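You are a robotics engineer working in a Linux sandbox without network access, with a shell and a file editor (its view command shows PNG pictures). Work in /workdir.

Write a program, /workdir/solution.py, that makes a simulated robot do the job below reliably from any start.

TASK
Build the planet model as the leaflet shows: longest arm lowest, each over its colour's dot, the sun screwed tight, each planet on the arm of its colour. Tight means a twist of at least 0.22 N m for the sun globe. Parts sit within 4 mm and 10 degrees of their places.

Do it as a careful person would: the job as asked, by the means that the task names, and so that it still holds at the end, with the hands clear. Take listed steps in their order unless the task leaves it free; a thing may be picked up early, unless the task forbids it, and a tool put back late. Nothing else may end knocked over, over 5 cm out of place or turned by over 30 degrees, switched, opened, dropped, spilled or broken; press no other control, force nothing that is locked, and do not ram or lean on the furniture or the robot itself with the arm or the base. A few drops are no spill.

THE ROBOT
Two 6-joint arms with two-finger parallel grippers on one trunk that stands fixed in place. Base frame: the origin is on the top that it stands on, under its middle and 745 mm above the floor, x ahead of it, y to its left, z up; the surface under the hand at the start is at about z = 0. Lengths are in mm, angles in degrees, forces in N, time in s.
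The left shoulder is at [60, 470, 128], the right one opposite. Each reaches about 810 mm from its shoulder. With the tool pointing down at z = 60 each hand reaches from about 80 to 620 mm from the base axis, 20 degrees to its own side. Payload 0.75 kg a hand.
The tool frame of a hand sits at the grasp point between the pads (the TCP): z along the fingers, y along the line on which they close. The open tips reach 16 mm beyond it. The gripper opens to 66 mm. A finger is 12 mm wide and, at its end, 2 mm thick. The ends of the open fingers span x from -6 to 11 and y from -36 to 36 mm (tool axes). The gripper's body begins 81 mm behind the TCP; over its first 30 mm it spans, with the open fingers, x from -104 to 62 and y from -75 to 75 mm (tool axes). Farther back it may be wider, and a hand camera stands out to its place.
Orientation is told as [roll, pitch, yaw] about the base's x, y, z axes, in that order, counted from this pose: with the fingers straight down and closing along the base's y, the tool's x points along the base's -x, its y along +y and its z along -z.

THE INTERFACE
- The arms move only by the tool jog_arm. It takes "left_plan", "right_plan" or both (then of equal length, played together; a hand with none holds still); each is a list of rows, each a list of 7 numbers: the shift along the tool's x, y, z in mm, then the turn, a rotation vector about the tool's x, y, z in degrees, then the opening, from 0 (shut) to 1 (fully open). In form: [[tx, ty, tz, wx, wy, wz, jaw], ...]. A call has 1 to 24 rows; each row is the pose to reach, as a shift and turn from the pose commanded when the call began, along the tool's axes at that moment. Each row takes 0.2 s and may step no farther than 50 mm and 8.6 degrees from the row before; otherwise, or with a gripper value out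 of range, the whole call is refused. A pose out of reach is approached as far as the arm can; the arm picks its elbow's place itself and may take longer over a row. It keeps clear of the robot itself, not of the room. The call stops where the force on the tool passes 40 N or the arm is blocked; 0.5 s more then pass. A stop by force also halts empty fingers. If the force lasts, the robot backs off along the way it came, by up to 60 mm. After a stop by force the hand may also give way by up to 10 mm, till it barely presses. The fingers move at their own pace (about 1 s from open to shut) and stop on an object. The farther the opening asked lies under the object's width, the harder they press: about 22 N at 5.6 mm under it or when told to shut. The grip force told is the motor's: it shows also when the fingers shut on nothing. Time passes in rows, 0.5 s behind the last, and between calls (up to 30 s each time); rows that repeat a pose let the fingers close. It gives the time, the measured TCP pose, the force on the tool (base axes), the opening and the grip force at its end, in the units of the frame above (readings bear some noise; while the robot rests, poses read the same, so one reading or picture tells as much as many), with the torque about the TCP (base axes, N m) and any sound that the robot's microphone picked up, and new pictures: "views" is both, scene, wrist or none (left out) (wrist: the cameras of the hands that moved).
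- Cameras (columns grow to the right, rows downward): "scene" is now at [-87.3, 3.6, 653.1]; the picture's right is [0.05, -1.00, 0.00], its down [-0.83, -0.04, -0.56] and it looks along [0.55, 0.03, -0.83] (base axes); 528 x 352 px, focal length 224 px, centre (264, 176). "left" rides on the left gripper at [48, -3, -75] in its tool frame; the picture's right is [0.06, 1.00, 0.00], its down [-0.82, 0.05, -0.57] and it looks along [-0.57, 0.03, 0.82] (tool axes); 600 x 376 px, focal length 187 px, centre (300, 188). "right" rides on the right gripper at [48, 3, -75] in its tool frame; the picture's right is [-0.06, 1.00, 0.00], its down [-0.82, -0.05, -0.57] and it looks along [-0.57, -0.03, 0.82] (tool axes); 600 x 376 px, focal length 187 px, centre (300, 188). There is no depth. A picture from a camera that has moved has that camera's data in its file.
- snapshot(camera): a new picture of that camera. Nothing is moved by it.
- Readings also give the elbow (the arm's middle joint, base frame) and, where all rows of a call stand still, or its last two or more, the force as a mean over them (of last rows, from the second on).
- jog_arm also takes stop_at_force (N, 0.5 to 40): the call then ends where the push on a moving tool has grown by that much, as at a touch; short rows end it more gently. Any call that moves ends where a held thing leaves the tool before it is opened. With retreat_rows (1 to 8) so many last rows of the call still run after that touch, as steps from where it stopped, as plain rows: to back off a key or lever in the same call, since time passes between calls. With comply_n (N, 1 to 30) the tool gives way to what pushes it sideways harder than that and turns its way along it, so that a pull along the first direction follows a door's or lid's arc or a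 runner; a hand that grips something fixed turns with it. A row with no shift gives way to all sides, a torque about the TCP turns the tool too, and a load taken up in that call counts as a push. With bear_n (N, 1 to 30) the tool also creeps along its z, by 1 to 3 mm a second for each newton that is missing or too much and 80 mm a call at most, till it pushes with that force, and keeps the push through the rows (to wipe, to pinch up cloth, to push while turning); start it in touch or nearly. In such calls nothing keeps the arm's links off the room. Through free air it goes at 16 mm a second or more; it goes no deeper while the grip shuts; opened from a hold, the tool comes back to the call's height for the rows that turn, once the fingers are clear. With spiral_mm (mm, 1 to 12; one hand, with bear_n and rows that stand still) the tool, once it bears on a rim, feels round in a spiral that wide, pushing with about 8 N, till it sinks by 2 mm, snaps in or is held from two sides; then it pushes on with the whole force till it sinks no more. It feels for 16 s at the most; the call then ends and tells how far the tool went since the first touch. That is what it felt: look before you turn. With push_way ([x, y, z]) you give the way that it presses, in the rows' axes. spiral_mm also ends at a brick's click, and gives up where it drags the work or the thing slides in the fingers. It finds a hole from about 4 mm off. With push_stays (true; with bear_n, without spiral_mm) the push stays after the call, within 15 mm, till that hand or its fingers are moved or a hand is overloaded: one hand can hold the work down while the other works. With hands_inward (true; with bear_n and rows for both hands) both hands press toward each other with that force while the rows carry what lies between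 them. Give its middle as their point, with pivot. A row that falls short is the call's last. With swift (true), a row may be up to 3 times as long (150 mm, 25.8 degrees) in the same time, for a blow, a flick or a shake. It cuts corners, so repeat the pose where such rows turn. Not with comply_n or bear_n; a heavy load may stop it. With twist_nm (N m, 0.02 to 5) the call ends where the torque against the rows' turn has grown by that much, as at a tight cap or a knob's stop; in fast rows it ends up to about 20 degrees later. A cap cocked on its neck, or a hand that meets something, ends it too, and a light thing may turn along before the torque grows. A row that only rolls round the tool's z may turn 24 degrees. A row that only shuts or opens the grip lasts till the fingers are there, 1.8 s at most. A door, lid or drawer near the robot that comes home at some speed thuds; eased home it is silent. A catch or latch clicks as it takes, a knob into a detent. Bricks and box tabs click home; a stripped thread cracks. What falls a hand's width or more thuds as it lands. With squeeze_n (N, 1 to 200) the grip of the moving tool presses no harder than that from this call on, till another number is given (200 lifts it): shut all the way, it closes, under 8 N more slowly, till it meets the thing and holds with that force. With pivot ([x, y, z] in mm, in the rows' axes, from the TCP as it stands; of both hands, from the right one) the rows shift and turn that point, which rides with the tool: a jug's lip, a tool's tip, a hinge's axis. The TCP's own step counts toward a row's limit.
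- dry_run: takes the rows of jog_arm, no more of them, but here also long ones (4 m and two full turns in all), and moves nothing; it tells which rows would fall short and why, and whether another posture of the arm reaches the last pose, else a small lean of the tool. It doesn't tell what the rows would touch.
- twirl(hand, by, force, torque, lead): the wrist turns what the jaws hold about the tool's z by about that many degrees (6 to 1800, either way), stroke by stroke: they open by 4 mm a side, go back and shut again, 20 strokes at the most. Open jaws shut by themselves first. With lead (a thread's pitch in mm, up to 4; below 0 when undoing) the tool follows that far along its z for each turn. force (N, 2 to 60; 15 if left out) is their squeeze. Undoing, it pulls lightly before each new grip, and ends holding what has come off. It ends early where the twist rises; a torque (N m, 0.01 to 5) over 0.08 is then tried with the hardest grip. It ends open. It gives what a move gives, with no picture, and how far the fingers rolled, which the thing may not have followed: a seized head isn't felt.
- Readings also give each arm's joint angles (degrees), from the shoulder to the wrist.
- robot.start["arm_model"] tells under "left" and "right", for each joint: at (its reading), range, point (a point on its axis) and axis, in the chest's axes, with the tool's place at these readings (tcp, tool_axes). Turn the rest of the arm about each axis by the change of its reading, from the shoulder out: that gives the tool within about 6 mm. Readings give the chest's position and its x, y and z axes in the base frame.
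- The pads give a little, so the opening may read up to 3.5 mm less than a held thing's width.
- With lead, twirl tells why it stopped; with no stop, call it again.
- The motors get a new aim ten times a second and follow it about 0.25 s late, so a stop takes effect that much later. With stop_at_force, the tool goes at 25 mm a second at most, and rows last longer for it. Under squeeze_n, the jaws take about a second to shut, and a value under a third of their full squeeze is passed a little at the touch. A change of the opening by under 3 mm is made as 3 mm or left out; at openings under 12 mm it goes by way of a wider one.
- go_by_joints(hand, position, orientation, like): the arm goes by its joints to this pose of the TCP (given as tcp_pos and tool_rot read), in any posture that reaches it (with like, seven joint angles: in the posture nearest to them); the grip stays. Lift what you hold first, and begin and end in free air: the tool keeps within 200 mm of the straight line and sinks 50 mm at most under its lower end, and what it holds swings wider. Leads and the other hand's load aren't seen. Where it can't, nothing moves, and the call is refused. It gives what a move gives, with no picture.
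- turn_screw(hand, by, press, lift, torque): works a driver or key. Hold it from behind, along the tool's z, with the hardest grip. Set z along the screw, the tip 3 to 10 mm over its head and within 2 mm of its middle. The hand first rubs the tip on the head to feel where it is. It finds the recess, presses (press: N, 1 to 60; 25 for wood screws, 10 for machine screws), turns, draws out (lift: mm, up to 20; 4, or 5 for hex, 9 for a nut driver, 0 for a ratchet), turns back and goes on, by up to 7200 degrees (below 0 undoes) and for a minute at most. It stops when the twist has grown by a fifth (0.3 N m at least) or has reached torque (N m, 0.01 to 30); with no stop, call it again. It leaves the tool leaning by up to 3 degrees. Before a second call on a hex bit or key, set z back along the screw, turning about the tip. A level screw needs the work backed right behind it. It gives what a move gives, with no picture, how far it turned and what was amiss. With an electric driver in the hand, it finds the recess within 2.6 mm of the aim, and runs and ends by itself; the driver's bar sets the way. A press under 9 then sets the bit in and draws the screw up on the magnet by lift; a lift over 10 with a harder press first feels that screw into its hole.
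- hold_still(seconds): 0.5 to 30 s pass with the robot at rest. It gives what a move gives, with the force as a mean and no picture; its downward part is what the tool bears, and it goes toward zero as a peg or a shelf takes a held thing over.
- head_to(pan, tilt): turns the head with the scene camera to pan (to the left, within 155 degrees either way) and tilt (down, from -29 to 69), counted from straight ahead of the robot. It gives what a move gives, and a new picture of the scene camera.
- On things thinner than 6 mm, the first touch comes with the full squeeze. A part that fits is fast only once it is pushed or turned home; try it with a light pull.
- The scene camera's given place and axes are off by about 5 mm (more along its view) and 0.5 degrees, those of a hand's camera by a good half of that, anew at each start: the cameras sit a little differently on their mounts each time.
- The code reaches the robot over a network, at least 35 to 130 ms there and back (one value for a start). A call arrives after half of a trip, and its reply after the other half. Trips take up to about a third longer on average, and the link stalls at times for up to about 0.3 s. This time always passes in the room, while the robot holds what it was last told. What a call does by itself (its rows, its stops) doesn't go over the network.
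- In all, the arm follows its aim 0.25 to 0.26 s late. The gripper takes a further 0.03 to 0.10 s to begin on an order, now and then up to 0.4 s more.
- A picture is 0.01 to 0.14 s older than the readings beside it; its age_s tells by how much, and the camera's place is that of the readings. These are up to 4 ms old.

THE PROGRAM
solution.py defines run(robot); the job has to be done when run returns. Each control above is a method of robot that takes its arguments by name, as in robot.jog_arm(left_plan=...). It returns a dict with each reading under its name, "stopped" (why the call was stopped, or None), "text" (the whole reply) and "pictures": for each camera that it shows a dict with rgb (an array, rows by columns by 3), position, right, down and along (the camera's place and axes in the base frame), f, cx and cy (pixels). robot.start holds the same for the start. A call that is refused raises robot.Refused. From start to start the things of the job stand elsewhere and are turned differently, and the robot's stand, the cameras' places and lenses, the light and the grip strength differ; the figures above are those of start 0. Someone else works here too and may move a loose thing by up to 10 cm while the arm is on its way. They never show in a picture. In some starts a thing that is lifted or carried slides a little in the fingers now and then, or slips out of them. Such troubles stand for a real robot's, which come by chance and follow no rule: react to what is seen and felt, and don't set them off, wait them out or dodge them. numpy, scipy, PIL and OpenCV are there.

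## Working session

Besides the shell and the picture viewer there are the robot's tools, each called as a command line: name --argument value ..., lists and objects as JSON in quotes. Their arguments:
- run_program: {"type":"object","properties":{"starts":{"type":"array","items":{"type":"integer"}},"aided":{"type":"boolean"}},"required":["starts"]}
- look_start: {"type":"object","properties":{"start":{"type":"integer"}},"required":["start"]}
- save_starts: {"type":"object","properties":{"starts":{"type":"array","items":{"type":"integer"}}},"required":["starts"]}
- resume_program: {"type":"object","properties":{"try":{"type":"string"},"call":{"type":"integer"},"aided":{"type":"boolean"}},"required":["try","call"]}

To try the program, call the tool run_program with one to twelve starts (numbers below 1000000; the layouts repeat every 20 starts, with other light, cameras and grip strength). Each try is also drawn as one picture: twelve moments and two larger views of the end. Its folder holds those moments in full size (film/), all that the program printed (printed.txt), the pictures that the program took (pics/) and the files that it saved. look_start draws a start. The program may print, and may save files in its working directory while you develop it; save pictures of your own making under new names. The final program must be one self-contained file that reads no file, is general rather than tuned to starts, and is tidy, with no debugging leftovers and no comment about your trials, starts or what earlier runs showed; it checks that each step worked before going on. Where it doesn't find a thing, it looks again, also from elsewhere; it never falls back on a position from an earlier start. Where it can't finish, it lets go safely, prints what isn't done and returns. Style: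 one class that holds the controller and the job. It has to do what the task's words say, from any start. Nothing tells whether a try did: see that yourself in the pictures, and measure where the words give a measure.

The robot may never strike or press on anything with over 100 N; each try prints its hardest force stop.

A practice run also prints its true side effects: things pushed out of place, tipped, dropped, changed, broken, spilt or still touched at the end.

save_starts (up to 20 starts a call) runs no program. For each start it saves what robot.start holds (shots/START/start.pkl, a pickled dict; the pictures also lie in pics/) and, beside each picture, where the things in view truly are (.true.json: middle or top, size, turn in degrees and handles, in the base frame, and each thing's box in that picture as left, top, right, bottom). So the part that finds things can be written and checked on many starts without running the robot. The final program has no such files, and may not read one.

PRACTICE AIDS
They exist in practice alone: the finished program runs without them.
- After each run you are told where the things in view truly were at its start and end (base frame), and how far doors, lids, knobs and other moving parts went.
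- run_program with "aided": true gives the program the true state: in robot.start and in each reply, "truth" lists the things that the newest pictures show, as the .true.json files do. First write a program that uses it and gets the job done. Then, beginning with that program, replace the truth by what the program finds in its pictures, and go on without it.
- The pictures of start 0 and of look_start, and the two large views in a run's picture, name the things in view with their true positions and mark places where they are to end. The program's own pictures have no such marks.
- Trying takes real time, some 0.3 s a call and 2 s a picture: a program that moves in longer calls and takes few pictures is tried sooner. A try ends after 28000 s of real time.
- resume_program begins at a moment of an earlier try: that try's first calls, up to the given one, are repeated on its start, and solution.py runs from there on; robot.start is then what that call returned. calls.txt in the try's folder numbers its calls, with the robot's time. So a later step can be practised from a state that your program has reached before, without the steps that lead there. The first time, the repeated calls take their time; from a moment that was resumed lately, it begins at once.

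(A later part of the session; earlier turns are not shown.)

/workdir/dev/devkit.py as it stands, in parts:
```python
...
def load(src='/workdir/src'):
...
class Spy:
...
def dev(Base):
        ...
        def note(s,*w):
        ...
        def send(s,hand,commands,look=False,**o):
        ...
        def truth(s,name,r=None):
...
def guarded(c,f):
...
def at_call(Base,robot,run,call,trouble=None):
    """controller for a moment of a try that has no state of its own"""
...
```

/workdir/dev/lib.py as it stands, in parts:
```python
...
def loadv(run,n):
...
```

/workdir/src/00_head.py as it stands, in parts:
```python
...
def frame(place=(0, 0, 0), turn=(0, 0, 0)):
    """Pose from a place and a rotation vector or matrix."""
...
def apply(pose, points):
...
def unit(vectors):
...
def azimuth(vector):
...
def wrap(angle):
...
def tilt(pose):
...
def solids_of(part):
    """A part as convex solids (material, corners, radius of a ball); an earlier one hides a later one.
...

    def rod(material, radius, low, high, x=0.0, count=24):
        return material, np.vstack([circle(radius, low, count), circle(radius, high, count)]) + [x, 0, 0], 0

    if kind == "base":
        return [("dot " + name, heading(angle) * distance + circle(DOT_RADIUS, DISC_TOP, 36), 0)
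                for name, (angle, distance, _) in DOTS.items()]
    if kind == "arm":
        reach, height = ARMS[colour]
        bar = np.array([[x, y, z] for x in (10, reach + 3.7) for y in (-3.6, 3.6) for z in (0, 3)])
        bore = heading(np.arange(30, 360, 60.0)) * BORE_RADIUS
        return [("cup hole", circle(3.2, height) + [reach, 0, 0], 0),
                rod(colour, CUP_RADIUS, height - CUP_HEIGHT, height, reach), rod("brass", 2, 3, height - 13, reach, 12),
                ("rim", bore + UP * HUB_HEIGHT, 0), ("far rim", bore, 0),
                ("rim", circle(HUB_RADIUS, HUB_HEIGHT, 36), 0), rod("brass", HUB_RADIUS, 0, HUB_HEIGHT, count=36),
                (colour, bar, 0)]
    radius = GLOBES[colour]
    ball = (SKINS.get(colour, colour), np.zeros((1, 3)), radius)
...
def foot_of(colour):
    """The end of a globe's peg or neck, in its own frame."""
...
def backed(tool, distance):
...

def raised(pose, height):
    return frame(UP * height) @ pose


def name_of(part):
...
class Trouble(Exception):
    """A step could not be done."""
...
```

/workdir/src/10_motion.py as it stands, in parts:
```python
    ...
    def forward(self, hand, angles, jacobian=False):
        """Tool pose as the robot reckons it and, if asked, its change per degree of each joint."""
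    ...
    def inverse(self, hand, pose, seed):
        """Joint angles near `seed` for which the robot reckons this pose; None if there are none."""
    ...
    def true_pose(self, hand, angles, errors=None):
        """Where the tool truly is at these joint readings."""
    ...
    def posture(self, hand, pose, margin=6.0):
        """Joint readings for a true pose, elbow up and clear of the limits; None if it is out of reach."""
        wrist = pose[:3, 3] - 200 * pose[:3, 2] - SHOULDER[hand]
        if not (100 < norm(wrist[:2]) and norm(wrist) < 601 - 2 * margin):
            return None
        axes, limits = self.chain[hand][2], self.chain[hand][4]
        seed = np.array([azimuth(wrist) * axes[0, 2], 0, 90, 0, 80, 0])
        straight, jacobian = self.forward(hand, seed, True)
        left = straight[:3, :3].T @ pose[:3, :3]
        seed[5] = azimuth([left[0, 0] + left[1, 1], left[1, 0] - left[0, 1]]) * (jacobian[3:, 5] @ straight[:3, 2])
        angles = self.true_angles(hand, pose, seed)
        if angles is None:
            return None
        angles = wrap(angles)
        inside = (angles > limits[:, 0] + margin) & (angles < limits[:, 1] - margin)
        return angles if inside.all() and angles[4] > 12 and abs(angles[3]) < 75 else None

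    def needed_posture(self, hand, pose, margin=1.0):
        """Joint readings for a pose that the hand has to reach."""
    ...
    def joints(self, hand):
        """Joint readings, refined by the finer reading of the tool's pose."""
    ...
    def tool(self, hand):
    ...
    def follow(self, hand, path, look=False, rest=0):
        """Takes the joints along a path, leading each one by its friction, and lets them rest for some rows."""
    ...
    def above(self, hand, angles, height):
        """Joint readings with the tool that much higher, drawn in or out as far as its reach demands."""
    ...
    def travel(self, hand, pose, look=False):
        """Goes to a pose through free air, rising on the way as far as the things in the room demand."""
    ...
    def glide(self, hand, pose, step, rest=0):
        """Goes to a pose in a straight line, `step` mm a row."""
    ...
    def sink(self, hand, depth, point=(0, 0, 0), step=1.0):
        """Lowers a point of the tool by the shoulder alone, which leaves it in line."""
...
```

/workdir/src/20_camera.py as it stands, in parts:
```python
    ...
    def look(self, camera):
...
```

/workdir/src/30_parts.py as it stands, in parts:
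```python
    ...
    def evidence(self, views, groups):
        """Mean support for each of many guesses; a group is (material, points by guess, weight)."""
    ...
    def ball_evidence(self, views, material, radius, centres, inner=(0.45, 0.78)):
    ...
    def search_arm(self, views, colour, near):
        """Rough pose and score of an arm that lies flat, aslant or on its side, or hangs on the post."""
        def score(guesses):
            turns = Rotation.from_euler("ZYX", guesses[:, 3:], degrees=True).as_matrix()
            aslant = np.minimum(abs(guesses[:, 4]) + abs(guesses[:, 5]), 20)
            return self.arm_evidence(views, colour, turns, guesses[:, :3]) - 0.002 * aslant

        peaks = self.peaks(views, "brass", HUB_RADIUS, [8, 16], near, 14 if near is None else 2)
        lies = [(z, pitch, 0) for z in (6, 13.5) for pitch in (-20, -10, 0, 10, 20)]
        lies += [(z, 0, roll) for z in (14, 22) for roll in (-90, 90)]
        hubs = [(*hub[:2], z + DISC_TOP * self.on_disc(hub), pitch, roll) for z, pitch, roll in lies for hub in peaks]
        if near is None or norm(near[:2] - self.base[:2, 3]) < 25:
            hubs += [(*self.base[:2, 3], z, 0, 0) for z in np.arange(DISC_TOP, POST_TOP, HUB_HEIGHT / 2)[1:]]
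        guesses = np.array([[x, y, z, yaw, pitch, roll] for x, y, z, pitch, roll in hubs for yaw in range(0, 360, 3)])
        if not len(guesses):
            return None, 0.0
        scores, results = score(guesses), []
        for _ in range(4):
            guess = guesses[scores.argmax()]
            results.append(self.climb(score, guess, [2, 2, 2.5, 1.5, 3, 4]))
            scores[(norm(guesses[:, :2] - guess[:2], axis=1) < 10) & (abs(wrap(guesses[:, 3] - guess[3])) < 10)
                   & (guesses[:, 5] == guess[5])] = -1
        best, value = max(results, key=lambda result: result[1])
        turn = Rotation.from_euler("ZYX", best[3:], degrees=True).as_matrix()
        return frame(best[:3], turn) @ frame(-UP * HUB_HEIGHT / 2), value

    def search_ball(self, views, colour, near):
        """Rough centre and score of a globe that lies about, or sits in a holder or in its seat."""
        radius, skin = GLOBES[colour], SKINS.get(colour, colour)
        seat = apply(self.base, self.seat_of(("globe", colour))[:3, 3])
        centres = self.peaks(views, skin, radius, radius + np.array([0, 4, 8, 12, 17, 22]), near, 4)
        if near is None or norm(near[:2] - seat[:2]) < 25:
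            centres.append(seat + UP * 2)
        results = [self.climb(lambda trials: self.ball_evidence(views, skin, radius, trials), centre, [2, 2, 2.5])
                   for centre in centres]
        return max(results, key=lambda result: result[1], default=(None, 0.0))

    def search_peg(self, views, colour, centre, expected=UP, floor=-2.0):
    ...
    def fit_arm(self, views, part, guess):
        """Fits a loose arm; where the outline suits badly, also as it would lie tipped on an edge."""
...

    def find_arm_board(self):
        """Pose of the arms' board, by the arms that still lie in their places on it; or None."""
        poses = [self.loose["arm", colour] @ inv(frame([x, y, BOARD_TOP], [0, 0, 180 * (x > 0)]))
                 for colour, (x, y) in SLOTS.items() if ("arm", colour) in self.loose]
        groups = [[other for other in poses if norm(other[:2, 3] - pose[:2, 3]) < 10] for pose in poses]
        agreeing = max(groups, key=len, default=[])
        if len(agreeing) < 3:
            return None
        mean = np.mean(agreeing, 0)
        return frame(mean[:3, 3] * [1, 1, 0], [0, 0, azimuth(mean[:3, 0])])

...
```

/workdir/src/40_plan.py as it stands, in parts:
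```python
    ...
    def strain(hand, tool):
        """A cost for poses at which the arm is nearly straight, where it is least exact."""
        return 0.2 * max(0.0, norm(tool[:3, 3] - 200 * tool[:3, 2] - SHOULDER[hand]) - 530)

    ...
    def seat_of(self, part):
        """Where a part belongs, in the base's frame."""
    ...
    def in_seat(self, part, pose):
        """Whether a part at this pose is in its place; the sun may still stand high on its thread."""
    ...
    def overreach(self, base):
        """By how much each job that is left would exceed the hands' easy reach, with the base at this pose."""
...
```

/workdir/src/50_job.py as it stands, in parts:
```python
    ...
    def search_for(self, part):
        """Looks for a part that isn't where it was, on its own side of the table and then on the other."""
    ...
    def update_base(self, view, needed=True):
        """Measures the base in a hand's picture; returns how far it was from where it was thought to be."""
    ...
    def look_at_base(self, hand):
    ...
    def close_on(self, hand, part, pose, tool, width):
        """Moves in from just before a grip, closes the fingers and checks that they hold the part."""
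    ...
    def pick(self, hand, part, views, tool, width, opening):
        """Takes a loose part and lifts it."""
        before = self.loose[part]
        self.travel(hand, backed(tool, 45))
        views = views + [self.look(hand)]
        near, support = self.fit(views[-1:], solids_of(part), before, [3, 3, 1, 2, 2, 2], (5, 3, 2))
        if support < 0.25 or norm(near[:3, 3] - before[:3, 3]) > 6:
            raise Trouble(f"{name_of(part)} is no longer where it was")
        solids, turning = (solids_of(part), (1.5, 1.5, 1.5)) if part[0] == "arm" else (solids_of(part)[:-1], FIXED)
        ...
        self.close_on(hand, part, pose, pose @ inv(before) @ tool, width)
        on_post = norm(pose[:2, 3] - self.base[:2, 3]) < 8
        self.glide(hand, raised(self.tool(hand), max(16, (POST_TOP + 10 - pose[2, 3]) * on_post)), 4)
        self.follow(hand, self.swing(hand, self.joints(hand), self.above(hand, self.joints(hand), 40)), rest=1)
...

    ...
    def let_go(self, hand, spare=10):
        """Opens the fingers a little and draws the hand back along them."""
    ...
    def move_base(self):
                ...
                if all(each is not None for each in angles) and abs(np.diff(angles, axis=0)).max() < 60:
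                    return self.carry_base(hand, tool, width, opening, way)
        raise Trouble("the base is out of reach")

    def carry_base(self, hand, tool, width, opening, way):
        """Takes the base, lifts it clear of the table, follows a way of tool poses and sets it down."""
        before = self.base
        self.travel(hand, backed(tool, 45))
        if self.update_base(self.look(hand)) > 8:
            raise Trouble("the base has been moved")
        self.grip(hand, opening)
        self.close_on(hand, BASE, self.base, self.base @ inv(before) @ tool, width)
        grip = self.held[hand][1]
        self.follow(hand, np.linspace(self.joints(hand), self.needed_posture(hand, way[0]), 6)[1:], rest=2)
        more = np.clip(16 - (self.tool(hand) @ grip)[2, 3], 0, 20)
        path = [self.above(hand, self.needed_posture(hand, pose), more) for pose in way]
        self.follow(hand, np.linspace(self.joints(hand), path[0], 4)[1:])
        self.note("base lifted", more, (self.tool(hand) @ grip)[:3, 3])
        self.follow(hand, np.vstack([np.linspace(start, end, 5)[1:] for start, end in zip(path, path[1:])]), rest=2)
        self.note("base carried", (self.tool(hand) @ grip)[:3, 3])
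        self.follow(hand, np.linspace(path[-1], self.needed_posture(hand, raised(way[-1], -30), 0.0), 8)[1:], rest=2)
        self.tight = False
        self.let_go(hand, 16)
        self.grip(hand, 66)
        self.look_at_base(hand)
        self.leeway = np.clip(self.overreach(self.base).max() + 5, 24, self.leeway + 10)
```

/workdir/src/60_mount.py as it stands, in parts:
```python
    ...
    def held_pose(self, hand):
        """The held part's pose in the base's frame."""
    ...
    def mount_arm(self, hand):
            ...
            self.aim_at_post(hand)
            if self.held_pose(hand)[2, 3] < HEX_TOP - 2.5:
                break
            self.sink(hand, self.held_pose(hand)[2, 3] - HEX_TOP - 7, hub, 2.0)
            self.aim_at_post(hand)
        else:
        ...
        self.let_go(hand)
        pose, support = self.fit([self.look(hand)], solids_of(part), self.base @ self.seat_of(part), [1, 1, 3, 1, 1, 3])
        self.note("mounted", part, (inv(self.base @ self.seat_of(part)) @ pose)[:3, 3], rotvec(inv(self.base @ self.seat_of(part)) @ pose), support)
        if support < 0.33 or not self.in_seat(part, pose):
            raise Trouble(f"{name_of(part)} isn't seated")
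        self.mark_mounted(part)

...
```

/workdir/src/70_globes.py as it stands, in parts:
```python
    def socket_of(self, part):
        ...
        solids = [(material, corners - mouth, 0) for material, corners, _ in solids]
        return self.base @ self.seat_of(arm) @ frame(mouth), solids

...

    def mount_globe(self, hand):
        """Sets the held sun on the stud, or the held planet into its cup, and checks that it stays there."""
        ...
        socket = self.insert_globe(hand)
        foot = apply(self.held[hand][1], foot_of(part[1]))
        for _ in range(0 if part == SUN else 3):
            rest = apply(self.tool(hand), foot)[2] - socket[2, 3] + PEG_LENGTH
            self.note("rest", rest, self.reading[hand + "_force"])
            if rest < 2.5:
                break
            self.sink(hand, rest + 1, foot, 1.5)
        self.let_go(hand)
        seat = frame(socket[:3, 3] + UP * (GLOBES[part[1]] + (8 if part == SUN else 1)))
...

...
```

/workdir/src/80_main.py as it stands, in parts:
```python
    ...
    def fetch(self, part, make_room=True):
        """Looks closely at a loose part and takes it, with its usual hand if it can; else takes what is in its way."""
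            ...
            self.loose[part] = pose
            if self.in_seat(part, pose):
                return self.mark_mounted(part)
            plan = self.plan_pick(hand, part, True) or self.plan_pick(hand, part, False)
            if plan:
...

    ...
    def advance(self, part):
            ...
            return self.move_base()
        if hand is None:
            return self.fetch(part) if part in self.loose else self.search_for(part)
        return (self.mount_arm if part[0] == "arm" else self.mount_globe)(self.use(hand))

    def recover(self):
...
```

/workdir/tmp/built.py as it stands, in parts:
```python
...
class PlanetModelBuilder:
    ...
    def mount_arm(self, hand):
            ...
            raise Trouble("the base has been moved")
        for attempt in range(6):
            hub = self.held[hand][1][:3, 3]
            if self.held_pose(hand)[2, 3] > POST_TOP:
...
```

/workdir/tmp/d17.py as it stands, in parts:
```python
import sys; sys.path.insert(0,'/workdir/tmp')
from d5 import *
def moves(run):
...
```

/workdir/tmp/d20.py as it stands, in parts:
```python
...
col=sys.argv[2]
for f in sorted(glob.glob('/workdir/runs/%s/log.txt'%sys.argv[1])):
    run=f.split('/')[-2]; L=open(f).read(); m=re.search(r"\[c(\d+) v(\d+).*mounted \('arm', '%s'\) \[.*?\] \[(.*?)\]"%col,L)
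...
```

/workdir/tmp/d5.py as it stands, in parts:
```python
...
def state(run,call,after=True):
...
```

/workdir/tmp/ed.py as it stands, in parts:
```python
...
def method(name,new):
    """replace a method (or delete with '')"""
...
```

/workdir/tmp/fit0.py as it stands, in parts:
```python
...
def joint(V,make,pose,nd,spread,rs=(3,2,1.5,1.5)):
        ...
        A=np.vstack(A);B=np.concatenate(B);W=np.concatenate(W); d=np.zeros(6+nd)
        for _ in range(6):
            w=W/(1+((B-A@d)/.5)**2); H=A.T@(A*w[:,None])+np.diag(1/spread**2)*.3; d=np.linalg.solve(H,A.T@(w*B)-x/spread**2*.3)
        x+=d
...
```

```bash
cd /workdir; cat > tmp/d22.py <<'E'
import sys; sys.path.insert(0,'/workdir/tmp')
from d17 import *
import re
for f in sorted(glob.glob('/workdir/runs/%s/log.txt'%sys.argv[1])):
    run=f.split('/')[-2]; L=open(f).read(); M=moves(run)
    for m in re.finditer(r"\[c(\d+) .*gripped \('base'.*\n(.*)\n(.*)",L):
        n=int(m[1]); ms=[x for x in M if n<=x['n']<=n+7 and (x['by']=='carry_base' or x['n']==n)]; c=state(run,n,False); c2=state(run,n)
        print(run,n,ms[0]['hand'][0],c.base[:2,3].round(),round(azimuth(c.base[:3,0])),'->',c2.base[:2,3].round(),round(azimuth(c2.base[:3,0])),'STOP' if 'TROUBLE' in m[2]+m[3] else '',*[str(np.round(x['force']).astype(int)).replace('  ',' ') for x in ms[1:]])
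E
python tmp/d22.py '03[69]*'; grep -h "force on the tool" runs/039_start33/texts.txt | cut -c1-400 | head -3
```

```text
036_start0 49 l [353.  97.] -38 -> [250.  -4.] 152  [ -1  2 -20] [ 3 -3 -17] [ -8 21 -15] [ 1 -3 15]
036_start11 49 l [354. 166.] 88 -> [260.  20.] 148  [ 2 -1 -20] [ 4 -3 -19] [ -7 18 -16] [ 3 -4 13]
036_start12 48 l [245.   7.] -93 -> [265. -13.] -118  [ -1  3 -19] [ 2 -5 -16] [-8 22 -7] [ 3 1 15]
036_start12 67 r [265. -13.] -118 -> [272. -15.] -149  [ 0 -1 -18] [ -1 -3 -17] [-7 -6 -4] [-4 -2 29]
036_start12 88 r [272. -15.] -149 -> [269. -19.] 152  [ -2 -3 -17] [ 1  1 -14] [ 8 14 -11] [ 2 0 13]
036_start13 50 l [251.  81.] 166 -> [250.  -6.] 148  [ -1  1 -20] [ -1  0 -20] [ -7 20 -15] [ 2 -3 16]
036_start14 53 l [292.  63.] -91 -> [259. -13.] 148  [ 2 -5 -18] [ 0  1 -19] [ -9 20 -16] [ 2 -4 15]
036_start14 123 r [174.  12.] 148 -> [260. -17.] 148  [ -1 -3 -19] [ -1 -2 -17] [ -7 -16 -15] [ 2 5 13]
036_start17 49 l [275.  88.] 114 -> [250.  -5.] 154  [ 0  0 -19] [ 0 -1 -18] [ -8 17 -15] [ 2 -2 15]
036_start19 49 l [248.  99.] 59 -> [259.  18.] 149  [ 0  1 -20] [ 2 -4 -17] [ -7 17 -15] [ 0 2 18]
036_start22 49 r [307. -71.] 75 -> [258. -18.] 145  [ -1 -2 -20] [ -1 -2 -18] [ -7 -19 -16] [-1 3 13]
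036_start36 50 l [304.  63.] 66 -> [239. -20.] 26  [ -3  3 -20] [ 0  0 -18] [ -9 25 -18] [ 1 -3 18]
036_start4 49 l [265.  88.] -173 -> [258. -14.] 148  [ 1 -1 -21] [ 2 -4 -19] [ -6 16 -15] [ 2 -4 14]
036_start5 50 l [262. 122.] -116 -> [260.  19.] 143  [ 1 -2 -21] [ 2 -7 -17] [ -5 13 -13] [ 1 -1 14]
036_start5 73 l [260.  19.] 143 -> [259.  19.] 143  [ -2  5 -18] [ 0  3 -16] [ -7 16 -15] [ 1 -3 14]
039_start20 47 l [354.  97.] -38 -> [259.  -5.] 151  [ -1  1 -21] [ -2  3 -19] [ -9 21 -15] [ 2 -4 15]
039_start21 49 l [281.  13.] -109 -> [261.  -5.] 150  [ -4  8 -18] [ -4  7 -18] [ -7 19 -15] [ 1 -2 17]
039_start23 49 l [286. 111.] 88 -> [240. -12.] 29  [ 1 -2 -21] [ 0  0 -20] [ -7 20 -16] [ 1 -3 13]
039_start24 48 l [264.  88.] -173 -> [259. -15.] 148  [ 0 -1 -22] [ 0 -3 -20] [ -8 19 -17] [-3 6 9]
039_start25 52 l [261. 122.] -116 -> [261. 122.] -117 STOP [ 2 -4 -21] [ 1 -2 -20]
039_start25 75 l [259.  40.] 163 -> [260.  18.] 142  [ -2  3 -18] [ -2  4 -18] [ -6 17 -15] [ 2 -5 14]
039_start25 95 l [260.  18.] 142 -> [258.  20.] 143  [ -2  6 -17] [ -2  8 -16] [ -6 14 -14] [-4 8 14]
039_start26 51 l [337.  35.] -81 -> [262. -13.] 147  [ 0 -1 -20] [ 4 -5 -17] [-11 23 -17] [ 12 -16  2]
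039_start27 48 r [312.  -7.] 158 -> [312.  -7.] 158 STOP [ -1 -1 -19] [ 1  3 -20]
039_start27 66 r [295. -16.] 154 -> [295. -16.] 154 STOP [ -3 -4 -20] [ 2  2 -16]
039_start27 90 r [274. -19.] 147 -> [262. -20.] 147  [ -3 -5 -19] [ 1  2 -16] [ 7 15 -12] [ 2 3 15]
039_start28 50 r [326. -77.] -96 -> [258. -18.] 144  [ -1 -3 -19] [ -2 -3 -17] [ -7 -17 -15] [-1 2 16]
039_start29 48 r [241. -47.] -77 -> [258. -17.] 142  [ -1 -4 -20] [ -2 -5 -20] [ -8 -20 -16] [ 2 5 14]
039_start30 48 l [348.  16.] -104 -> [263. -11.] 145  [ -1  3 -21] [ -1  2 -20] [-12 25 -18] [ 4 -4 14]
039_start30 93 r [215. -30.] 143 -> [260. -18.] 144  [ -1  1 -20] [ 0  1 -19] [ -8 -17 -16] [ 3 4 15]
039_start33 50 l [249.  78.] 166 -> [259.  -5.] 149  [ 0 -1 -20] [ -1  0 -20] [ -9 20 -16] [ 3 -7 14]
039_start33 120 r [304.  40.] 150 -> [301.  37.] 147 STOP [ 0 -2 -20] [ 1 -1 -18]
039_start33 143 r [297.  28.] 149 -> [294.  27.] 147 STOP [ 2  3 -19] [ 0  2 -20]
039_start33 164 r [291.  17.] 149 -> [288.  16.] 146 STOP [ 3  6 -18] [ 1  2 -20]
039_start33 186 r [285.   5.] 149 -> [281.   4.] 146 STOP [ 1  2 -21] [ 1  3 -20]
039_start35 49 r [325. -43.] 160 -> [262. -12.] 150  [ -4 -7 -19] [ -4 -6 -17] [ -6 -16 -14] [ 2 4 14]
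123 jog_arm right joints allow a turn about the tool's z of: [170.0, -180.0] / stops so far: 1, the hardest at 40 N / stopped in row 9 (right hand): the force on the tool passed its limit at 40 N (the readings are from after the stop); the commanded pose is now the measured one
146 jog_arm right joints allow a turn about the tool's z of: [160.0, -180.0] / stops so far: 2, the hardest at 40 N / stopped in row 9 (right hand): the force on the tool passed its limit at 40 N (the readings are from after the stop); the commanded pose is now the measured one
167 jog_arm right joints allow a turn about the tool's z of: [160.0, -180.0] / stops so far: 3, the hardest at 40 N / stopped in row 11 (right hand): the force on the tool passed its limit at 40 N (the readings are from after the stop); the commanded pose is now the measured one
```

```bash
cd /workdir; cat > tmp/d22.py <<'E'
import sys; sys.path.insert(0,'/workdir/tmp')
from d17 import *
import re
for f in sorted(glob.glob('/workdir/runs/%s/log.txt'%sys.argv[1])):
    run=f.split('/')[-2]; L=open(f).read(); M=moves(run)
    for m in re.finditer(r"\[c(\d+) .*gripped \('base'.*\n(.*)\n(.*)",L):
        n=int(m[1]); ms=[x for x in M if n<=x['n']<=n+7 and (x['by']=='carry_base' or x['n']==n)]; c=state(run,n,False); h=ms[0]['hand']
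        W=[]
        for x in (ms[0],ms[-1]):
            T=c.true_pose(h,x['q1']); W.append(round(norm(T[:3,3]-200*T[:3,2]-SHOULDER[h])))
        if W[0]>W[1]-8: print(run,n,h[0],W,'lean',round(180-tilt(T)),'elbow',ms[0]['q1'][2].round(),'STOP' if 'TROUBLE' in m[2]+m[3] else '')
E
python tmp/d22.py '03[4-9]*'
```

```text
035_start16 76 r [521, 506] lean 1 elbow 70.0 
035_start7 50 r [492, 466] lean 14 elbow 82.0 
036_start12 67 r [524, 526] lean 1 elbow 72.0 
036_start12 88 r [524, 524] lean 1 elbow 72.0 
036_start14 123 r [517, 521] lean 1 elbow 73.0 
036_start5 73 l [515, 520] lean 1 elbow 74.0 
039_start25 95 l [516, 520] lean 1 elbow 73.0 
039_start27 90 r [522, 521] lean 1 elbow 73.0 
039_start35 49 r [525, 527] lean 1 elbow 70.0 
```

```bash
cd /workdir; sed -i 's/if W\[0\]>W\[1\]-8: print/if "TROUBLE" in m[2]+m[3] or W[0]>500: print/' tmp/d22.py; python tmp/d22.py '03[4-9]*'; grep -h "force on the tool" runs/039_start2[57]/texts.txt | cut -c1-10,70-200
```

```text
035_start1 47 r [518, 555] lean 15 elbow 70.0 
035_start10 52 l [506, 516] lean 13 elbow 77.0 STOP
035_start10 72 l [509, 573] lean 15 elbow 76.0 
035_start16 76 r [521, 506] lean 1 elbow 70.0 
035_start18 49 l [503, 564] lean 15 elbow 81.0 
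035_start7 162 r [509, 520] lean 1 elbow 76.0 
036_start12 48 l [522, 549] lean 0 elbow 72.0 
036_start12 67 r [524, 526] lean 1 elbow 72.0 
036_start12 88 r [524, 524] lean 1 elbow 72.0 
036_start14 123 r [517, 521] lean 1 elbow 73.0 
036_start5 73 l [515, 520] lean 1 elbow 74.0 
039_start21 49 l [530, 542] lean 0 elbow 69.0 
039_start25 52 l [430, 442] lean 2 elbow 100.0 STOP
039_start25 95 l [516, 520] lean 1 elbow 73.0 
039_start27 48 r [495, 503] lean 12 elbow 82.0 STOP
039_start27 66 r [535, 544] lean 2 elbow 68.0 STOP
039_start27 90 r [522, 521] lean 1 elbow 73.0 
039_start30 48 l [506, 572] lean 15 elbow 78.0 
039_start33 120 r [528, 537] lean 13 elbow 73.0 STOP
039_start33 143 r [518, 527] lean 12 elbow 77.0 STOP
039_start33 164 r [506, 515] lean 12 elbow 81.0 STOP
039_start33 186 r [491, 502] lean 12 elbow 86.0 STOP
039_start35 49 r [525, 527] lean 1 elbow 70.0 
56 jog_arm0.0] / stops so far: 1, the hardest at 40 N / stopped in row 10 (left hand): the force on the tool passed its limit at 40 N (the re
51 jog_arm170.0] / stops so far: 1, the hardest at 40 N / stopped in row 14 (right hand): the force on the tool passed its limit at 40 N (the
70 jog_arm180.0] / stops so far: 2, the hardest at 40 N / stopped in row 6 (right hand): the force on the tool passed its limit at 40 N (the 
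```

```bash
cd /workdir; cp -r src tmp/src_039; cat > tmp/e1.py <<'E'
import sys; sys.path.insert(0,'/workdir/tmp'); from ed import *
method('locate','''
    def bar_colour(self, views, colour, pose):
        """How well the bar that leaves an arm's hub has the arm's colour, from 0 to 1."""
        return self.evidence(views, [(colour, apply(pose, np.linspace([19, 0, 2], [49, 0, 2], 12))[None], 1.0)])[0]

    def locate(self, part, views, near=None):
        """Pose of a loose part in these pictures, or None; unless it shows well near a place, it may be anywhere."""
        search, fit = (self.search_arm, self.fit_arm) if part[0] == "arm" else (self.search_ball, self.fit_globe)
        guess, score = search(views, part[1], near)
        if near is not None and score < 0.7:
            elsewhere = search(views, part[1], None)
            guess, score = elsewhere if elsewhere[1] > max(score + 0.1, 0.6) else (guess, score)
        if score < 0.45:
            return None
        pose, support = fit(views, part, guess)
        self.note("located", part, score, support, pose[:3, 3], tilt(pose))
        own = part[0] == "globe" or self.bar_colour(views, part[1], pose) > 0.3
        return pose if support > 0.3 and own else None
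''')
sub(80,'''            if self.in_seat(part, pose):
                return self.mark_mounted(part)
''','''            if norm(pose[:2, 3] - place[:2]) > 45:
                return None
            if self.in_seat(part, pose):
                return self.mark_mounted(part, pose)
''')
method('mark_mounted','''
    def mark_mounted(self, part, pose):
        """Notes that a part is in its seat; an arm keeps the small turn that its hub's play has left it with."""
        seat = self.seat_of(part)
        turn = azimuth((inv(self.base @ seat) @ pose)[:3, 0]) if part[0] == "arm" else 0.0
        self.mounted[part] = seat @ frame(turn=[0, 0, np.clip(turn, -3, 3)])
        del self.loose[part]
''')
sub(60,'''        pose, support = self.fit([self.look(hand)], solids_of(part), self.base @ self.seat_of(part), [1, 1, 3, 1, 1, 3])
''','''        views = [self.look(hand)]
        pose, support = self.fit(views, solids_of(part), self.base @ self.seat_of(part), [1, 1, 3, 1, 1, 3])
''')
sub(60,'''        if support < 0.33 or not self.in_seat(part, pose):
            raise Trouble(f"{name_of(part)} isn't seated")
        self.mark_mounted(part)''','''        if support < 0.33 or self.bar_colour(views, part[1], pose) < 0.12 or not self.in_seat(part, pose):
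            raise Trouble(f"{name_of(part)} isn't seated")
        self.mark_mounted(part, pose)''')
sub(60,'''        for _ in range(6):
            hub =''','''        for attempt in range(6):
            hub =''')
sub(60,'''            if self.held_pose(hand)[2, 3] < HEX_TOP - 2.5:
                break
''','''            askew = abs(wrap(azimuth(self.held_pose(hand)[:3, 0]) - DOTS[part[1]][0]))
            if self.held_pose(hand)[2, 3] < HEX_TOP - 2.5 and askew < 1 + attempt:
                break
''')
sub(40,'''        reach, height = ARMS[colour]
        return frame(apply(self.seat_of(("arm", colour)), [reach, 0, height]) + UP * GLOBES[colour])''','''        (reach, height), arm = ARMS[colour], ("arm", colour)
        return frame(apply(self.mounted.get(arm, self.seat_of(arm)), [reach, 0, height]) + UP * GLOBES[colour])''')
sub(70,'''        return self.base @ self.seat_of(arm) @ frame(mouth), solids''','''        return self.base @ self.mounted[arm] @ frame(mouth), solids''')
sub(70,'''        foot = apply(self.held[hand][1], foot_of(part[1]))
        for _ in range(0 if part == SUN else 3):
            rest = apply(self.tool(hand), foot)[2] - socket[2, 3] + PEG_LENGTH
            self.note("rest", rest, self.reading[hand + "_force"])
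            if rest < 2.5:
                break
            self.sink(hand, rest + 1, foot, 1.5)
        self.let_go(hand)''','''        if part != SUN:
            self.push_home(hand, socket)
        self.let_go(hand)''')
sub(70,'''    def mount_globe(self, hand):''','''    def push_home(self, hand, socket):
        """Lowers the held planet's peg down its cup, and objects if most of the peg stays out."""
        part, grip = self.held[hand]
        foot = apply(grip, foot_of(part[1]))
        for attempt in range(4):
            rest = apply(self.tool(hand), foot)[2] - socket[2, 3] + PEG_LENGTH
            self.note("rest", rest, self.reading[hand + "_force"])
            if rest < 2.5 or attempt == 3:
                break
            self.sink(hand, rest + 1, foot, 1.5)
        if rest > PEG_LENGTH / 2:
            raise Trouble(f"{name_of(part)} sticks in the mouth of its cup")

    def mount_globe(self, hand):''')
sub(70,'self.mark_mounted(part)','self.mark_mounted(part, pose)')
sub(50,'''        on_post = norm(pose[:2, 3] - self.base[:2, 3]) < 8
        self.glide(hand, raised(self.tool(hand), max(16, (POST_TOP + 10 - pose[2, 3]) * on_post)), 4)''','''        self.glide(hand, raised(self.tool(hand), max(16, (POST_TOP + 10 - pose[2, 3]) * self.on_post(pose))), 4)''')
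sub(30,'''    def find_arm_board(self):''','''    def on_post(self, pose):
        return norm(pose[:2, 3] - self.base[:2, 3]) < 8

    def find_arm_board(self):''')
sub(80,'''        if hand is None:
            return self.fetch(part) if part in self.loose else self.search_for(part)
''','''        if hand is None:
            wanted = next((other for other, pose in self.loose.items() if self.on_post(pose)), part)
            return self.fetch(wanted) if wanted in self.loose else self.search_for(wanted)
''')
E
python tmp/e1.py; cat > tmp/d23.py <<'E'
import sys,time; sys.path.insert(0,'/workdir/tmp')
from d17 import *
run='039_start23'; c=state(run,242); c.note=print; V=[loadv(run,69),loadv(run,70)]
t=time.time(); print(c.locate(('arm','red'),V,np.array([474,344,10.])),time.time()-t)
print([t for t in V[0]['truth'] if 'red' in t['name']])
E
python tmp/d23.py
cat > solution.py <<'E'
import sys; sys.path.insert(0,'/workdir/dev')
import devkit; ns,_=devkit.load(); globals().update(ns)
def run(robot):
    c=devkit.at_call(PlanetModelBuilder,robot,'039_start27',50); h='right'; c.jaw[h]=0.0
    def job():
        def st(tag):
            T=c.tool(h); c.note(tag,T[:3,3].round(1),'F',c.reading[h+'_force'],round(norm(c.reading[h+'_force'])),'lead',(c.command[h]-c.joints(h)).round(1),'q',c.joints(h).round(1))
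        def shift(d,n,tag):
            for i in range(n):
                P=frame(d)@c.forward(h,c.command[h]); c.send(h,[c.inverse(h,P,c.command[h])]); st(tag)
                if norm(c.reading[h+'_force'])>36: break
        st('start'); v=c.look('scene'); c.note(c.truth('planet model base'))
        out=unit((c.tool(h)[:3,3]-SHOULDER[h])*[1,1,0])
        shift(-3*out,12,'in'); v=c.look('scene'); c.note(c.truth('planet model base'))
        shift(3*out,14,'out')
        shift(UP*10,2,'up'); v=c.look('scene'); c.note(c.truth('planet model base'))
        shift(-3*out,14,'in')
    devkit.guarded(c,job)
E
sed -n 46,53p runs/039_start27/calls.txt | cut -c1-100
```

```text
located ('arm', 'red') 0.7892578330081333 0.46 [512.76 373.64  14.2 ] 0.11727655762969352
[[ -0.94  -0.34   0.   512.76]
 [  0.34  -0.94  -0.   373.64]
 [  0.    -0.     1.    14.2 ]
 [  0.     0.     0.     1.  ]] 0.6176943778991699
[{'name': 'red planet arm', 'centre': [457.0, 370.0, 14.0], 'size': [110.0, 28.0, 50.0], 'yaw': 160.0, 'tilt': 87, 'foot_top_z': [-2.0, 31.0]}]
46 145.5 s jog_arm
47 146.3 s jog_arm
48 147.7 s jog_arm
49 150.2 s jog_arm
50 151.9 s jog_arm
51 155.1 s jog_arm
52 155.9 s go_by_joints
53 157.2 s jog_arm
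```

resume_program --try "039_start27" --call 50 --aided true

```text
start 27: the program ran to its end; ended at 175 s after 30 calls; force stops 0; side effects: planet base is still touched; picture: runs/040_start27/film.png
truly, at the start (base frame, mm): planet model base middle [311.0, -7.0, 60.0], turned 158.0 degrees; purple planet arm middle [285.0, 248.0, 55.0], turned -2.0 degrees; neptune globe middle [403.0, -232.0, 19.0], turned 145.0 degrees; teal planet arm middle [281.0, 364.0, 50.0], turned -2.0 degrees; uranus globe middle [286.0, -271.0, 28.0], turned -104.0 degrees; yellow planet arm middle [267.0, 191.0, 44.0], turned -2.0 degrees; saturn globe middle [340.0, -365.0, 33.0], turned 180.0 degrees; orange planet arm middle [139.0, 260.0, 31.0], turned -93.0 degrees; jupiter globe middle [488.0, -253.0, 34.0], turned 20.0 degrees; red planet arm middle [429.0, 301.0, 33.0], turned 178.0 degrees; blue planet arm middle [431.0, 185.0, 28.0], turned 178.0 degrees; earth globe middle [399.0, -324.0, 25.0], turned -83.0 degrees; white planet arm middle [444.0, 359.0, 22.0], turned 178.0 degrees; venus globe middle [265.0, -331.0, 25.0], turned -98.0 degrees; grey planet arm middle [446.0, 243.0, 17.0], turned 178.0 degrees; mercury globe middle [343.0, -227.0, 14.0], turned -124.0 degrees
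truly, at the end (base frame, mm): planet model base middle [317.0, 0.0, 79.0], turned 158.0 degrees; purple planet arm middle [285.0, 248.0, 55.0], turned -2.0 degrees; neptune globe middle [403.0, -232.0, 19.0], turned 145.0 degrees; teal planet arm middle [281.0, 364.0, 50.0], turned -2.0 degrees; uranus globe middle [286.0, -271.0, 28.0], turned -104.0 degrees; yellow planet arm middle [267.0, 191.0, 44.0], turned -2.0 degrees; saturn globe middle [340.0, -365.0, 33.0], turned 180.0 degrees; orange planet arm middle [139.0, 260.0, 31.0], turned -93.0 degrees; red planet arm middle [429.0, 301.0, 33.0], turned 178.0 degrees; mars globe middle [178.0, -441.0, 15.0], turned -29.0 degrees; blue planet arm middle [431.0, 185.0, 28.0], turned 178.0 degrees; earth globe middle [399.0, -324.0, 25.0], turned -83.0 degrees; white planet arm middle [444.0, 359.0, 22.0], turned 178.0 degrees; venus globe middle [265.0, -331.0, 25.0], turned -98.0 degrees; grey planet arm middle [446.0, 243.0, 17.0], turned 178.0 degrees; planet arm board middle [341.0, 275.0, 4.0], turned -92.0 degrees
```

```bash
cd /workdir; cut -d']' -f2- runs/040_start27/log.txt | sed -E 's/ +/ /g' | cut -c1-150; cat > tmp/d23.py <<'E'
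import sys,time; sys.path.insert(0,'/workdir/tmp')
from d17 import *
run='039_start23'; c=state(run,242); c.note=print; V=[loadv(run,69),loadv(run,70)]; p=('arm','red')
cl=c.climb; R=[]
def climb(*a):
    r=cl(*a); print(a[1],'->',r); R.append(r[0]); return r
c.climb=climb
c.search_arm(V,'red',None)
ims=[]
for b in R:
    P=frame(b[:3],Rotation.from_euler("ZYX", b[3:], degrees=True).as_matrix())@frame(-UP*5.5)
    P,s=c.fit_arm(V,p,P); print(P[:3,3],tilt(P),s)
E
python tmp/d23.py
```

```text
 start [309.3 -16.9 96.7] F [0.8, 3.2, -20.0] 20 lead [-0. -4.7 -2.1 0.3 0.2 -0.2] q [61.4 26.2 79.4 0.7 61.2 -3.6]
 {'name': 'planet model base', 'centre': [310.0, -14.0, 70.0], 'size': [200.0, 200.0, 119.0], 'yaw': 158.0, 'tilt': 2, 'foot_top_z': [7.0, 134.0]}
 in [309.4 -16.7 96.7] F [7.1, 12.4, -16.9] 22 lead [-0. -5.2 -1.2 0.3 -0. -0.2] q [61.4 26.1 79.5 0.7 61. -3.6]
 in [308.9 -17.2 95. ] F [12.3, 21.3, -14.9] 29 lead [-0. -5.9 -0.6 0.3 -0.1 -0.3] q [61.5 26.2 79.8 0.7 60.8 -3.6]
 in [307.2 -19.9 90.3] F [14.1, 26.6, -16.3] 34 lead [-0.1 -6.4 -0.6 0.4 -0.1 -0.3] q [61.5 26.1 80.7 0.7 60.4 -3.5]
 in [305.6 -21.6 86.9] F [15.3, 31.2, -14.5] 38 lead [-0.1 -7. -0.3 0.3 -0.2 -0.2] q [61.5 26.1 81.3 0.8 60.2 -3.6]
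 {'name': 'planet model base', 'centre': [306.0, -19.0, 60.0], 'size': [200.0, 200.0, 119.0], 'yaw': 158.0, 'tilt': 0, 'foot_top_z': [0.0, 120.0]}
 out [305.4 -21.6 86.7] F [7.5, 15.0, -20.1] 26 lead [-0.1 -6.4 -1.2 0.3 0.2 -0.2] q [61.5 26.1 81.3 0.8 60.2 -3.6]
 out [305.9 -21.6 87.8] F [3.0, 6.7, -23.8] 25 lead [-0.1 -5.8 -2. 0.3 0.3 -0.1] q [61.5 26.1 81.2 0.8 60.4 -3.7]
 out [308.5 -18.4 93.3] F [1.7, 3.9, -22.1] 23 lead [ 0. -5.2 -1.8 0.2 0.3 -0.1] q [61.4 26.2 80.1 0.9 60.7 -3.7]
 out [309.9 -15.6 99. ] F [-1.0, 0.0, -19.9] 20 lead [ 0. -4.6 -1.7 0.2 0.1 -0.1] q [61.4 26.1 79.1 0.9 61.3 -3.7]
 out [311.5 -12.9 104.8] F [-1.4, -3.5, -20.2] 21 lead [-0. -4. -1.7 0.3 0. -0.2] q [61.4 26.1 78.1 0.8 61.7 -3.6]
 out [313.1 -10.3 110.5] F [-2.5, -7.6, -18.8] 20 lead [ 0. -3.4 -1.5 0.2 -0.4 -0.2] q [61.4 26.2 76.9 0.8 62.4 -3.6]
 out [314.4 -7.6 115.7] F [-5.3, -10.4, -17.2] 21 lead [ 0. -2.8 -1.7 0.2 -0.1 -0. ] q [61.4 26.1 76.1 0.9 62.6 -3.8]
 out [316.2 -4.1 123.4] F [-7.4, -14.7, -16.1] 23 lead [-0. -2.2 -1.2 0.2 -0.5 -0.1] q [61.4 26.1 74.6 0.8 63.3 -3.7]
 out [317.8 -1.9 127.4] F [-8.8, -18.0, -15.9] 26 lead [ 0. -1.7 -1.3 0.2 -0.5 -0. ] q [61.4 26.3 73.7 0.9 63.7 -3.7]
 out [319.6 1.7 127. ] F [-8.9, -18.1, -16.1] 26 lead [ 0. -1.9 -1. 0.2 -0.6 -0.1] q [61.4 27.2 72.4 0.8 64.1 -3.7]
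 out [320.7 3.5 126.6] F [-9.7, -19.1, -16.2] 27 lead [ 0. -1.7 -1.4 0.2 -0.4 -0. ] q [61.4 27.6 71.7 0.9 64.4 -3.7]
 out [322.2 6.7 125.6] F [-8.7, -17.9, -16.8] 26 lead [ 0. -1.8 -1.3 0.2 -0.3 -0.1] q [61.4 28.4 70.6 0.8 64.7 -3.7]
 out [323.4 9. 125.9] F [-9.6, -18.4, -15.9] 26 lead [ 0. -1.7 -1.4 0.2 -0.3 -0.1] q [61.4 29. 69.6 0.8 65.1 -3.7]
 out [324.8 11.5 125.2] F [-9.9, -19.1, -15.5] 27 lead [ 0. -1.8 -1.4 0.2 -0.3 -0.1] q [61.4 29.7 68.5 0.8 65.6 -3.7]
 up [325. 11.7 132.7] F [-10.0, -16.7, -17.0] 26 lead [ 0.1 -2. -1.6 0.1 -0.2 0.1] q [61.3 29.7 67. 1. 67.2 -3.9]
 up [325. 12.3 141.1] F [-9.8, -16.9, -17.7] 26 lead [ 0. -2. -1.8 0.1 0.1 0. ] q [61.4 29.6 65.5 0.9 68.8 -3.7]
 {'name': 'planet model base', 'centre': [327.0, 17.0, 115.0], 'size': [200.0, 200.0, 119.0], 'yaw': 158.0, 'tilt': 3, 'foot_top_z': [49.0, 181.0]}
 in [324.9 12.2 140.6] F [5.6, 8.3, -7.0] 12 lead [ 0. -2.7 -0.7 0.1 -0.5 -0. ] q [61.4 29.7 65.5 0.9 68.9 -3.7]
 in [324.1 10.5 136.3] F [6.3, 11.4, -8.0] 15 lead [ 0. -3.5 -0.2 0.2 -0.7 -0. ] q [61.4 29.7 66.2 0.9 68.6 -3.7]
 in [322.5 7.7 129.1] F [8.0, 15.6, -9.4] 20 lead [ 0. -4.1 -0.4 0.1 -0.5 0. ] q [61.3 29.7 67.5 0.9 68.1 -3.7]
 in [321.4 5.3 123.7] F [9.3, 18.2, -11.1] 23 lead [ 0. -4.8 -0.3 0.1 -0.5 -0.1] q [61.4 29.7 68.5 0.9 67.7 -3.6]
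 in [320. 3.2 118.4] F [12.4, 21.5, -11.2] 27 lead [ 0. -5.5 -0.1 0.2 -0.6 -0.1] q [61.4 29.7 69.3 0.8 67.4 -3.6]
 in [318.4 -0.2 112. ] F [14.1, 25.8, -12.9] 32 lead [ 0.1 -6.1 -0.3 0.1 -0.6 -0. ] q [61.3 29.7 70.6 0.9 66.9 -3.7]
 in [316.8 -2.9 106.3] F [16.0, 29.2, -14.7] 36 lead [ 0. -6.7 -0.4 0.2 -0.5 -0.1] q [61.4 29.6 71.7 0.9 66.5 -3.7]
[510.  372.   13.5 156.    0.    0. ] -> (array([510.49, 372.59,  17.48, 157.72,  -0.15,   0.3 ]), 0.7892578330081333)
[510. 372.  14. 159.   0. -90.] -> (array([509.51, 372.64,  17.1 , 160.74,  -1.04, -84.54]), 0.741303209552959)
[474.  344.   13.5 129.  -10.    0. ] -> (array([475.66, 343.25,  16.38, 127.49, -11.65,  -0.31]), 0.5305296731769842)
[478.  460.   13.5 225.  -20.    0. ] -> (array([477.67, 460.55,  14.95, 223.75, -20.15,  -2.72]), 0.4589952198037812)
[512.76 373.64  14.2 ] 0.11727655762969352 0.46
[510.79 376.36  14.9 ] 84.53965263333008 0.8617363344051447
[474.89 343.53   9.58] 8.048341231438629 0.3333333333333333
[475.05 458.6    9.73] 18.651536961378806 0.34615384615384615
```

```bash
cd /workdir; cat > tmp/e2.py <<'E'
import sys; sys.path.insert(0,'/workdir/tmp'); from ed import *
method('locate','''
    def locate(self, part, views, near=None):
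        """Pose of a loose part in these pictures, or None; unless it shows well near a place, it may be anywhere."""
        search, fit = (self.search_arm, self.fit_arm) if part[0] == "arm" else (self.search_ball, self.fit_globe)
        guesses, best = search(views, part[1], near), (0.0, None)
        top = max([0.5] + [score for _, score in guesses])
        if near is not None and top < 0.7:
            guesses += [guess for guess in search(views, part[1], None) if guess[1] > top + 0.1]
        guesses.sort(key=lambda guess: -guess[1])
        for guess, score in guesses:
            if score < max(0.45, guesses[0][1] - 0.15) or best[0] > score + 0.75:
                break
            pose, support = fit(views, part, guess)
            self.note("located", part, score, support, pose[:3, 3], tilt(pose))
            if support > 0.3 and (part[0] == "globe" or self.bar_colour(views, part[1], pose) > 0.3):
                best = max(best, (score + support, pose), key=lambda pair: pair[0])
        return best[1]
''')
sub(30,'''"""Rough pose and score of an arm that lies''','''"""Rough poses and their scores for an arm that lies''')
sub(30,'''        if not len(guesses):
            return None, 0.0
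''','''        if not len(guesses):
            return []
''')
sub(30,'''            results.append(self.climb(score, guess, [2, 2, 2.5, 1.5, 3, 4]))
''','''            best, value = self.climb(score, guess, [2, 2, 2.5, 1.5, 3, 4])
            turn = Rotation.from_euler("ZYX", best[3:], degrees=True).as_matrix()
            results.append((frame(best[:3], turn) @ frame(-UP * HUB_HEIGHT / 2), value))
''')
sub(30,'''        best, value = max(results, key=lambda result: result[1])
        turn = Rotation.from_euler("ZYX", best[3:], degrees=True).as_matrix()
        return frame(best[:3], turn) @ frame(-UP * HUB_HEIGHT / 2), value
''','''        return results
''')
sub(30,'"""Rough centre and score of a globe that','"""Rough centres and their scores for a globe that')
sub(30,'''        results = [self.climb(lambda trials: self.ball_evidence(views, skin, radius, trials), centre, [2, 2, 2.5])
                   for centre in centres]
        return max(results, key=lambda result: result[1], default=(None, 0.0))
''','''        return [self.climb(lambda trials: self.ball_evidence(views, skin, radius, trials), centre, [2, 2, 2.5])
                for centre in centres]
''')
method('carry_base','''
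    def carry_base(self, hand, tool, width, opening, way):
        """Takes the base, lifts it just clear of the table, follows a way of tool poses and sets it down.

        The shoulder can't rise under that weight, so whatever leads toward it is left for last and slid.
        """
        before = self.base
        self.travel(hand, backed(tool, 45))
        if self.update_base(self.look(hand)) > 8:
            raise Trouble("the base has been moved")
        self.grip(hand, opening)
        self.close_on(hand, BASE, self.base, self.base @ inv(before) @ tool, width)
        grip, wrists = self.held[hand][1], np.array([wrist_of(hand, pose) * [1, 1, 0] for pose in way])
        shifts = unit(wrists) * np.maximum.accumulate(norm(wrists, axis=1))[:, None] - wrists
        flight = [frame(shift) @ pose for shift, pose in zip(shifts, way)]
        self.follow(hand, np.linspace(self.joints(hand), self.needed_posture(hand, flight[0]), 6)[1:], rest=2)
        more = np.clip(16 - (self.tool(hand) @ grip)[2, 3], 0, 20)
        path = [self.above(hand, self.needed_posture(hand, pose), more) for pose in flight]
        self.follow(hand, np.linspace(self.joints(hand), path[0], 4)[1:])
        self.note("base lifted", more, (self.tool(hand) @ grip)[:3, 3], norm(shifts, axis=1))
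        self.follow(hand, np.vstack([np.linspace(start, end, 5)[1:] for start, end in zip(path, path[1:])]), rest=2)
        self.note("base carried", (self.tool(hand) @ grip)[:3, 3], self.reading[hand + "_force"])
        self.follow(hand, np.linspace(path[-1], self.needed_posture(hand, raised(flight[-1], -30), 0.0), 8)[1:], rest=2)
        self.tight = False
        if norm(shifts[-1]) > 3:
            self.glide(hand, frame(-shifts[-1]) @ self.tool(hand), 3, rest=2)
            self.note("base slid", (self.tool(hand) @ grip)[:3, 3], self.reading[hand + "_force"])
        self.let_go(hand, 16)
        self.grip(hand, 66)
        self.look_at_base(hand)
        self.leeway = np.clip(self.overreach(self.base).max() + 5, 24, self.leeway + 10)
''')
sub('00','''def raised(pose, height):''','''def wrist_of(hand, tool):
    """Where the wrist is for a tool pose, counted from the shoulder."""
    return tool[:3, 3] - 200 * tool[:3, 2] - SHOULDER[hand]


def raised(pose, height):''')
sub(10,'wrist = pose[:3, 3] - 200 * pose[:3, 2] - SHOULDER[hand]','wrist = wrist_of(hand, pose)')
sub(40,'norm(tool[:3, 3] - 200 * tool[:3, 2] - SHOULDER[hand])','norm(wrist_of(hand, tool))')
E
python tmp/e2.py; cat > tmp/d23.py <<'E'
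import sys,time; sys.path.insert(0,'/workdir/tmp')
from d17 import *
run='039_start23'; c=state(run,242); c.note=print; V=[loadv(run,69),loadv(run,70)]
t=time.time(); print(c.locate(('arm','red'),V,np.array([474,344,10.])),time.time()-t)
E
python tmp/d23.py; cat tmp/sol_one.py; ls runs/039_start27/state_?[0-9].pkl runs/039_start25/state_?[0-9].pkl
cat > solution.py <<'E'
import sys; sys.path.insert(0,'/workdir/dev')
import devkit; ns,_=devkit.load(); globals().update(ns)
def run(robot):
    c=devkit.dev(PlanetModelBuilder)(robot)
    devkit.guarded(c,c.move_base)
E
```

```text
located ('arm', 'red') 0.7892578330081333 0.46 [512.76 373.64  14.2 ] 0.11727655762969352
located ('arm', 'red') 0.741303209552959 0.8617363344051447 [510.79 376.36  14.9 ] 84.53965263333008
[[ -0.94  -0.01  -0.35 510.79]
 [  0.35  -0.1   -0.93 376.36]
 [ -0.03  -1.     0.1   14.9 ]
 [  0.     0.     0.     1.  ]] 0.7258780002593994
import sys; sys.path.insert(0,'/workdir/dev')
import devkit; ns,_=devkit.load(); globals().update(ns)
def run(robot):
    c=devkit.auto(PlanetModelBuilder,robot)
    devkit.guarded(c,lambda:c.install(next(p for p in PARTS if not c.done(p))))
runs/039_start25/state_38.pkl
runs/039_start25/state_57.pkl
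runs/039_start25/state_63.pkl
runs/039_start25/state_84.pkl
runs/039_start27/state_39.pkl
runs/039_start27/state_52.pkl
runs/039_start27/state_57.pkl
runs/039_start27/state_71.pkl
runs/039_start27/state_76.pkl
runs/039_start27/state_99.pkl
```

resume_program --try "039_start27" --call 39 --aided true

```text
start 27: the program ran to its end; ended at 159 s after 20 calls; force stops 0; side effects: none; picture: runs/041_start27/film.png
truly, at the start (base frame, mm): planet model base middle [311.0, -7.0, 60.0], turned 158.0 degrees; purple planet arm middle [285.0, 248.0, 55.0], turned -2.0 degrees; neptune globe middle [403.0, -232.0, 19.0], turned 145.0 degrees; teal planet arm middle [281.0, 364.0, 50.0], turned -2.0 degrees; uranus globe middle [286.0, -271.0, 28.0], turned -104.0 degrees; yellow planet arm middle [267.0, 191.0, 44.0], turned -2.0 degrees; saturn globe middle [340.0, -365.0, 33.0], turned 180.0 degrees; orange planet arm middle [139.0, 260.0, 31.0], turned -93.0 degrees; jupiter globe middle [488.0, -253.0, 34.0], turned 20.0 degrees; red planet arm middle [429.0, 301.0, 33.0], turned 178.0 degrees; blue planet arm middle [431.0, 185.0, 28.0], turned 178.0 degrees; earth globe middle [399.0, -324.0, 25.0], turned -83.0 degrees; white planet arm middle [444.0, 359.0, 22.0], turned 178.0 degrees; venus globe middle [265.0, -331.0, 25.0], turned -98.0 degrees; grey planet arm middle [446.0, 243.0, 17.0], turned 178.0 degrees; mercury globe middle [343.0, -227.0, 14.0], turned -124.0 degrees
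truly, at the end (base frame, mm): planet model base middle [260.0, -15.0, 60.0], turned 149.0 degrees; purple planet arm middle [285.0, 248.0, 55.0], turned -2.0 degrees; neptune globe middle [403.0, -232.0, 19.0], turned 145.0 degrees; teal planet arm middle [281.0, 364.0, 50.0], turned -2.0 degrees; uranus globe middle [286.0, -271.0, 28.0], turned -104.0 degrees; yellow planet arm middle [267.0, 191.0, 44.0], turned -2.0 degrees; saturn globe middle [340.0, -365.0, 33.0], turned 180.0 degrees; orange planet arm middle [139.0, 260.0, 31.0], turned -93.0 degrees; jupiter globe middle [488.0, -253.0, 34.0], turned 20.0 degrees; red planet arm middle [429.0, 301.0, 33.0], turned 178.0 degrees; mars globe middle [178.0, -441.0, 15.0], turned -29.0 degrees; blue planet arm middle [431.0, 185.0, 28.0], turned 178.0 degrees; earth globe middle [399.0, -324.0, 25.0], turned -83.0 degrees; white planet arm middle [444.0, 359.0, 22.0], turned 178.0 degrees; venus globe middle [265.0, -331.0, 25.0], turned -98.0 degrees; grey planet arm middle [446.0, 243.0, 17.0], turned 178.0 degrees
resumed (np.float64(0.0), '/workdir/runs/039_start27/state_39.pkl')
```

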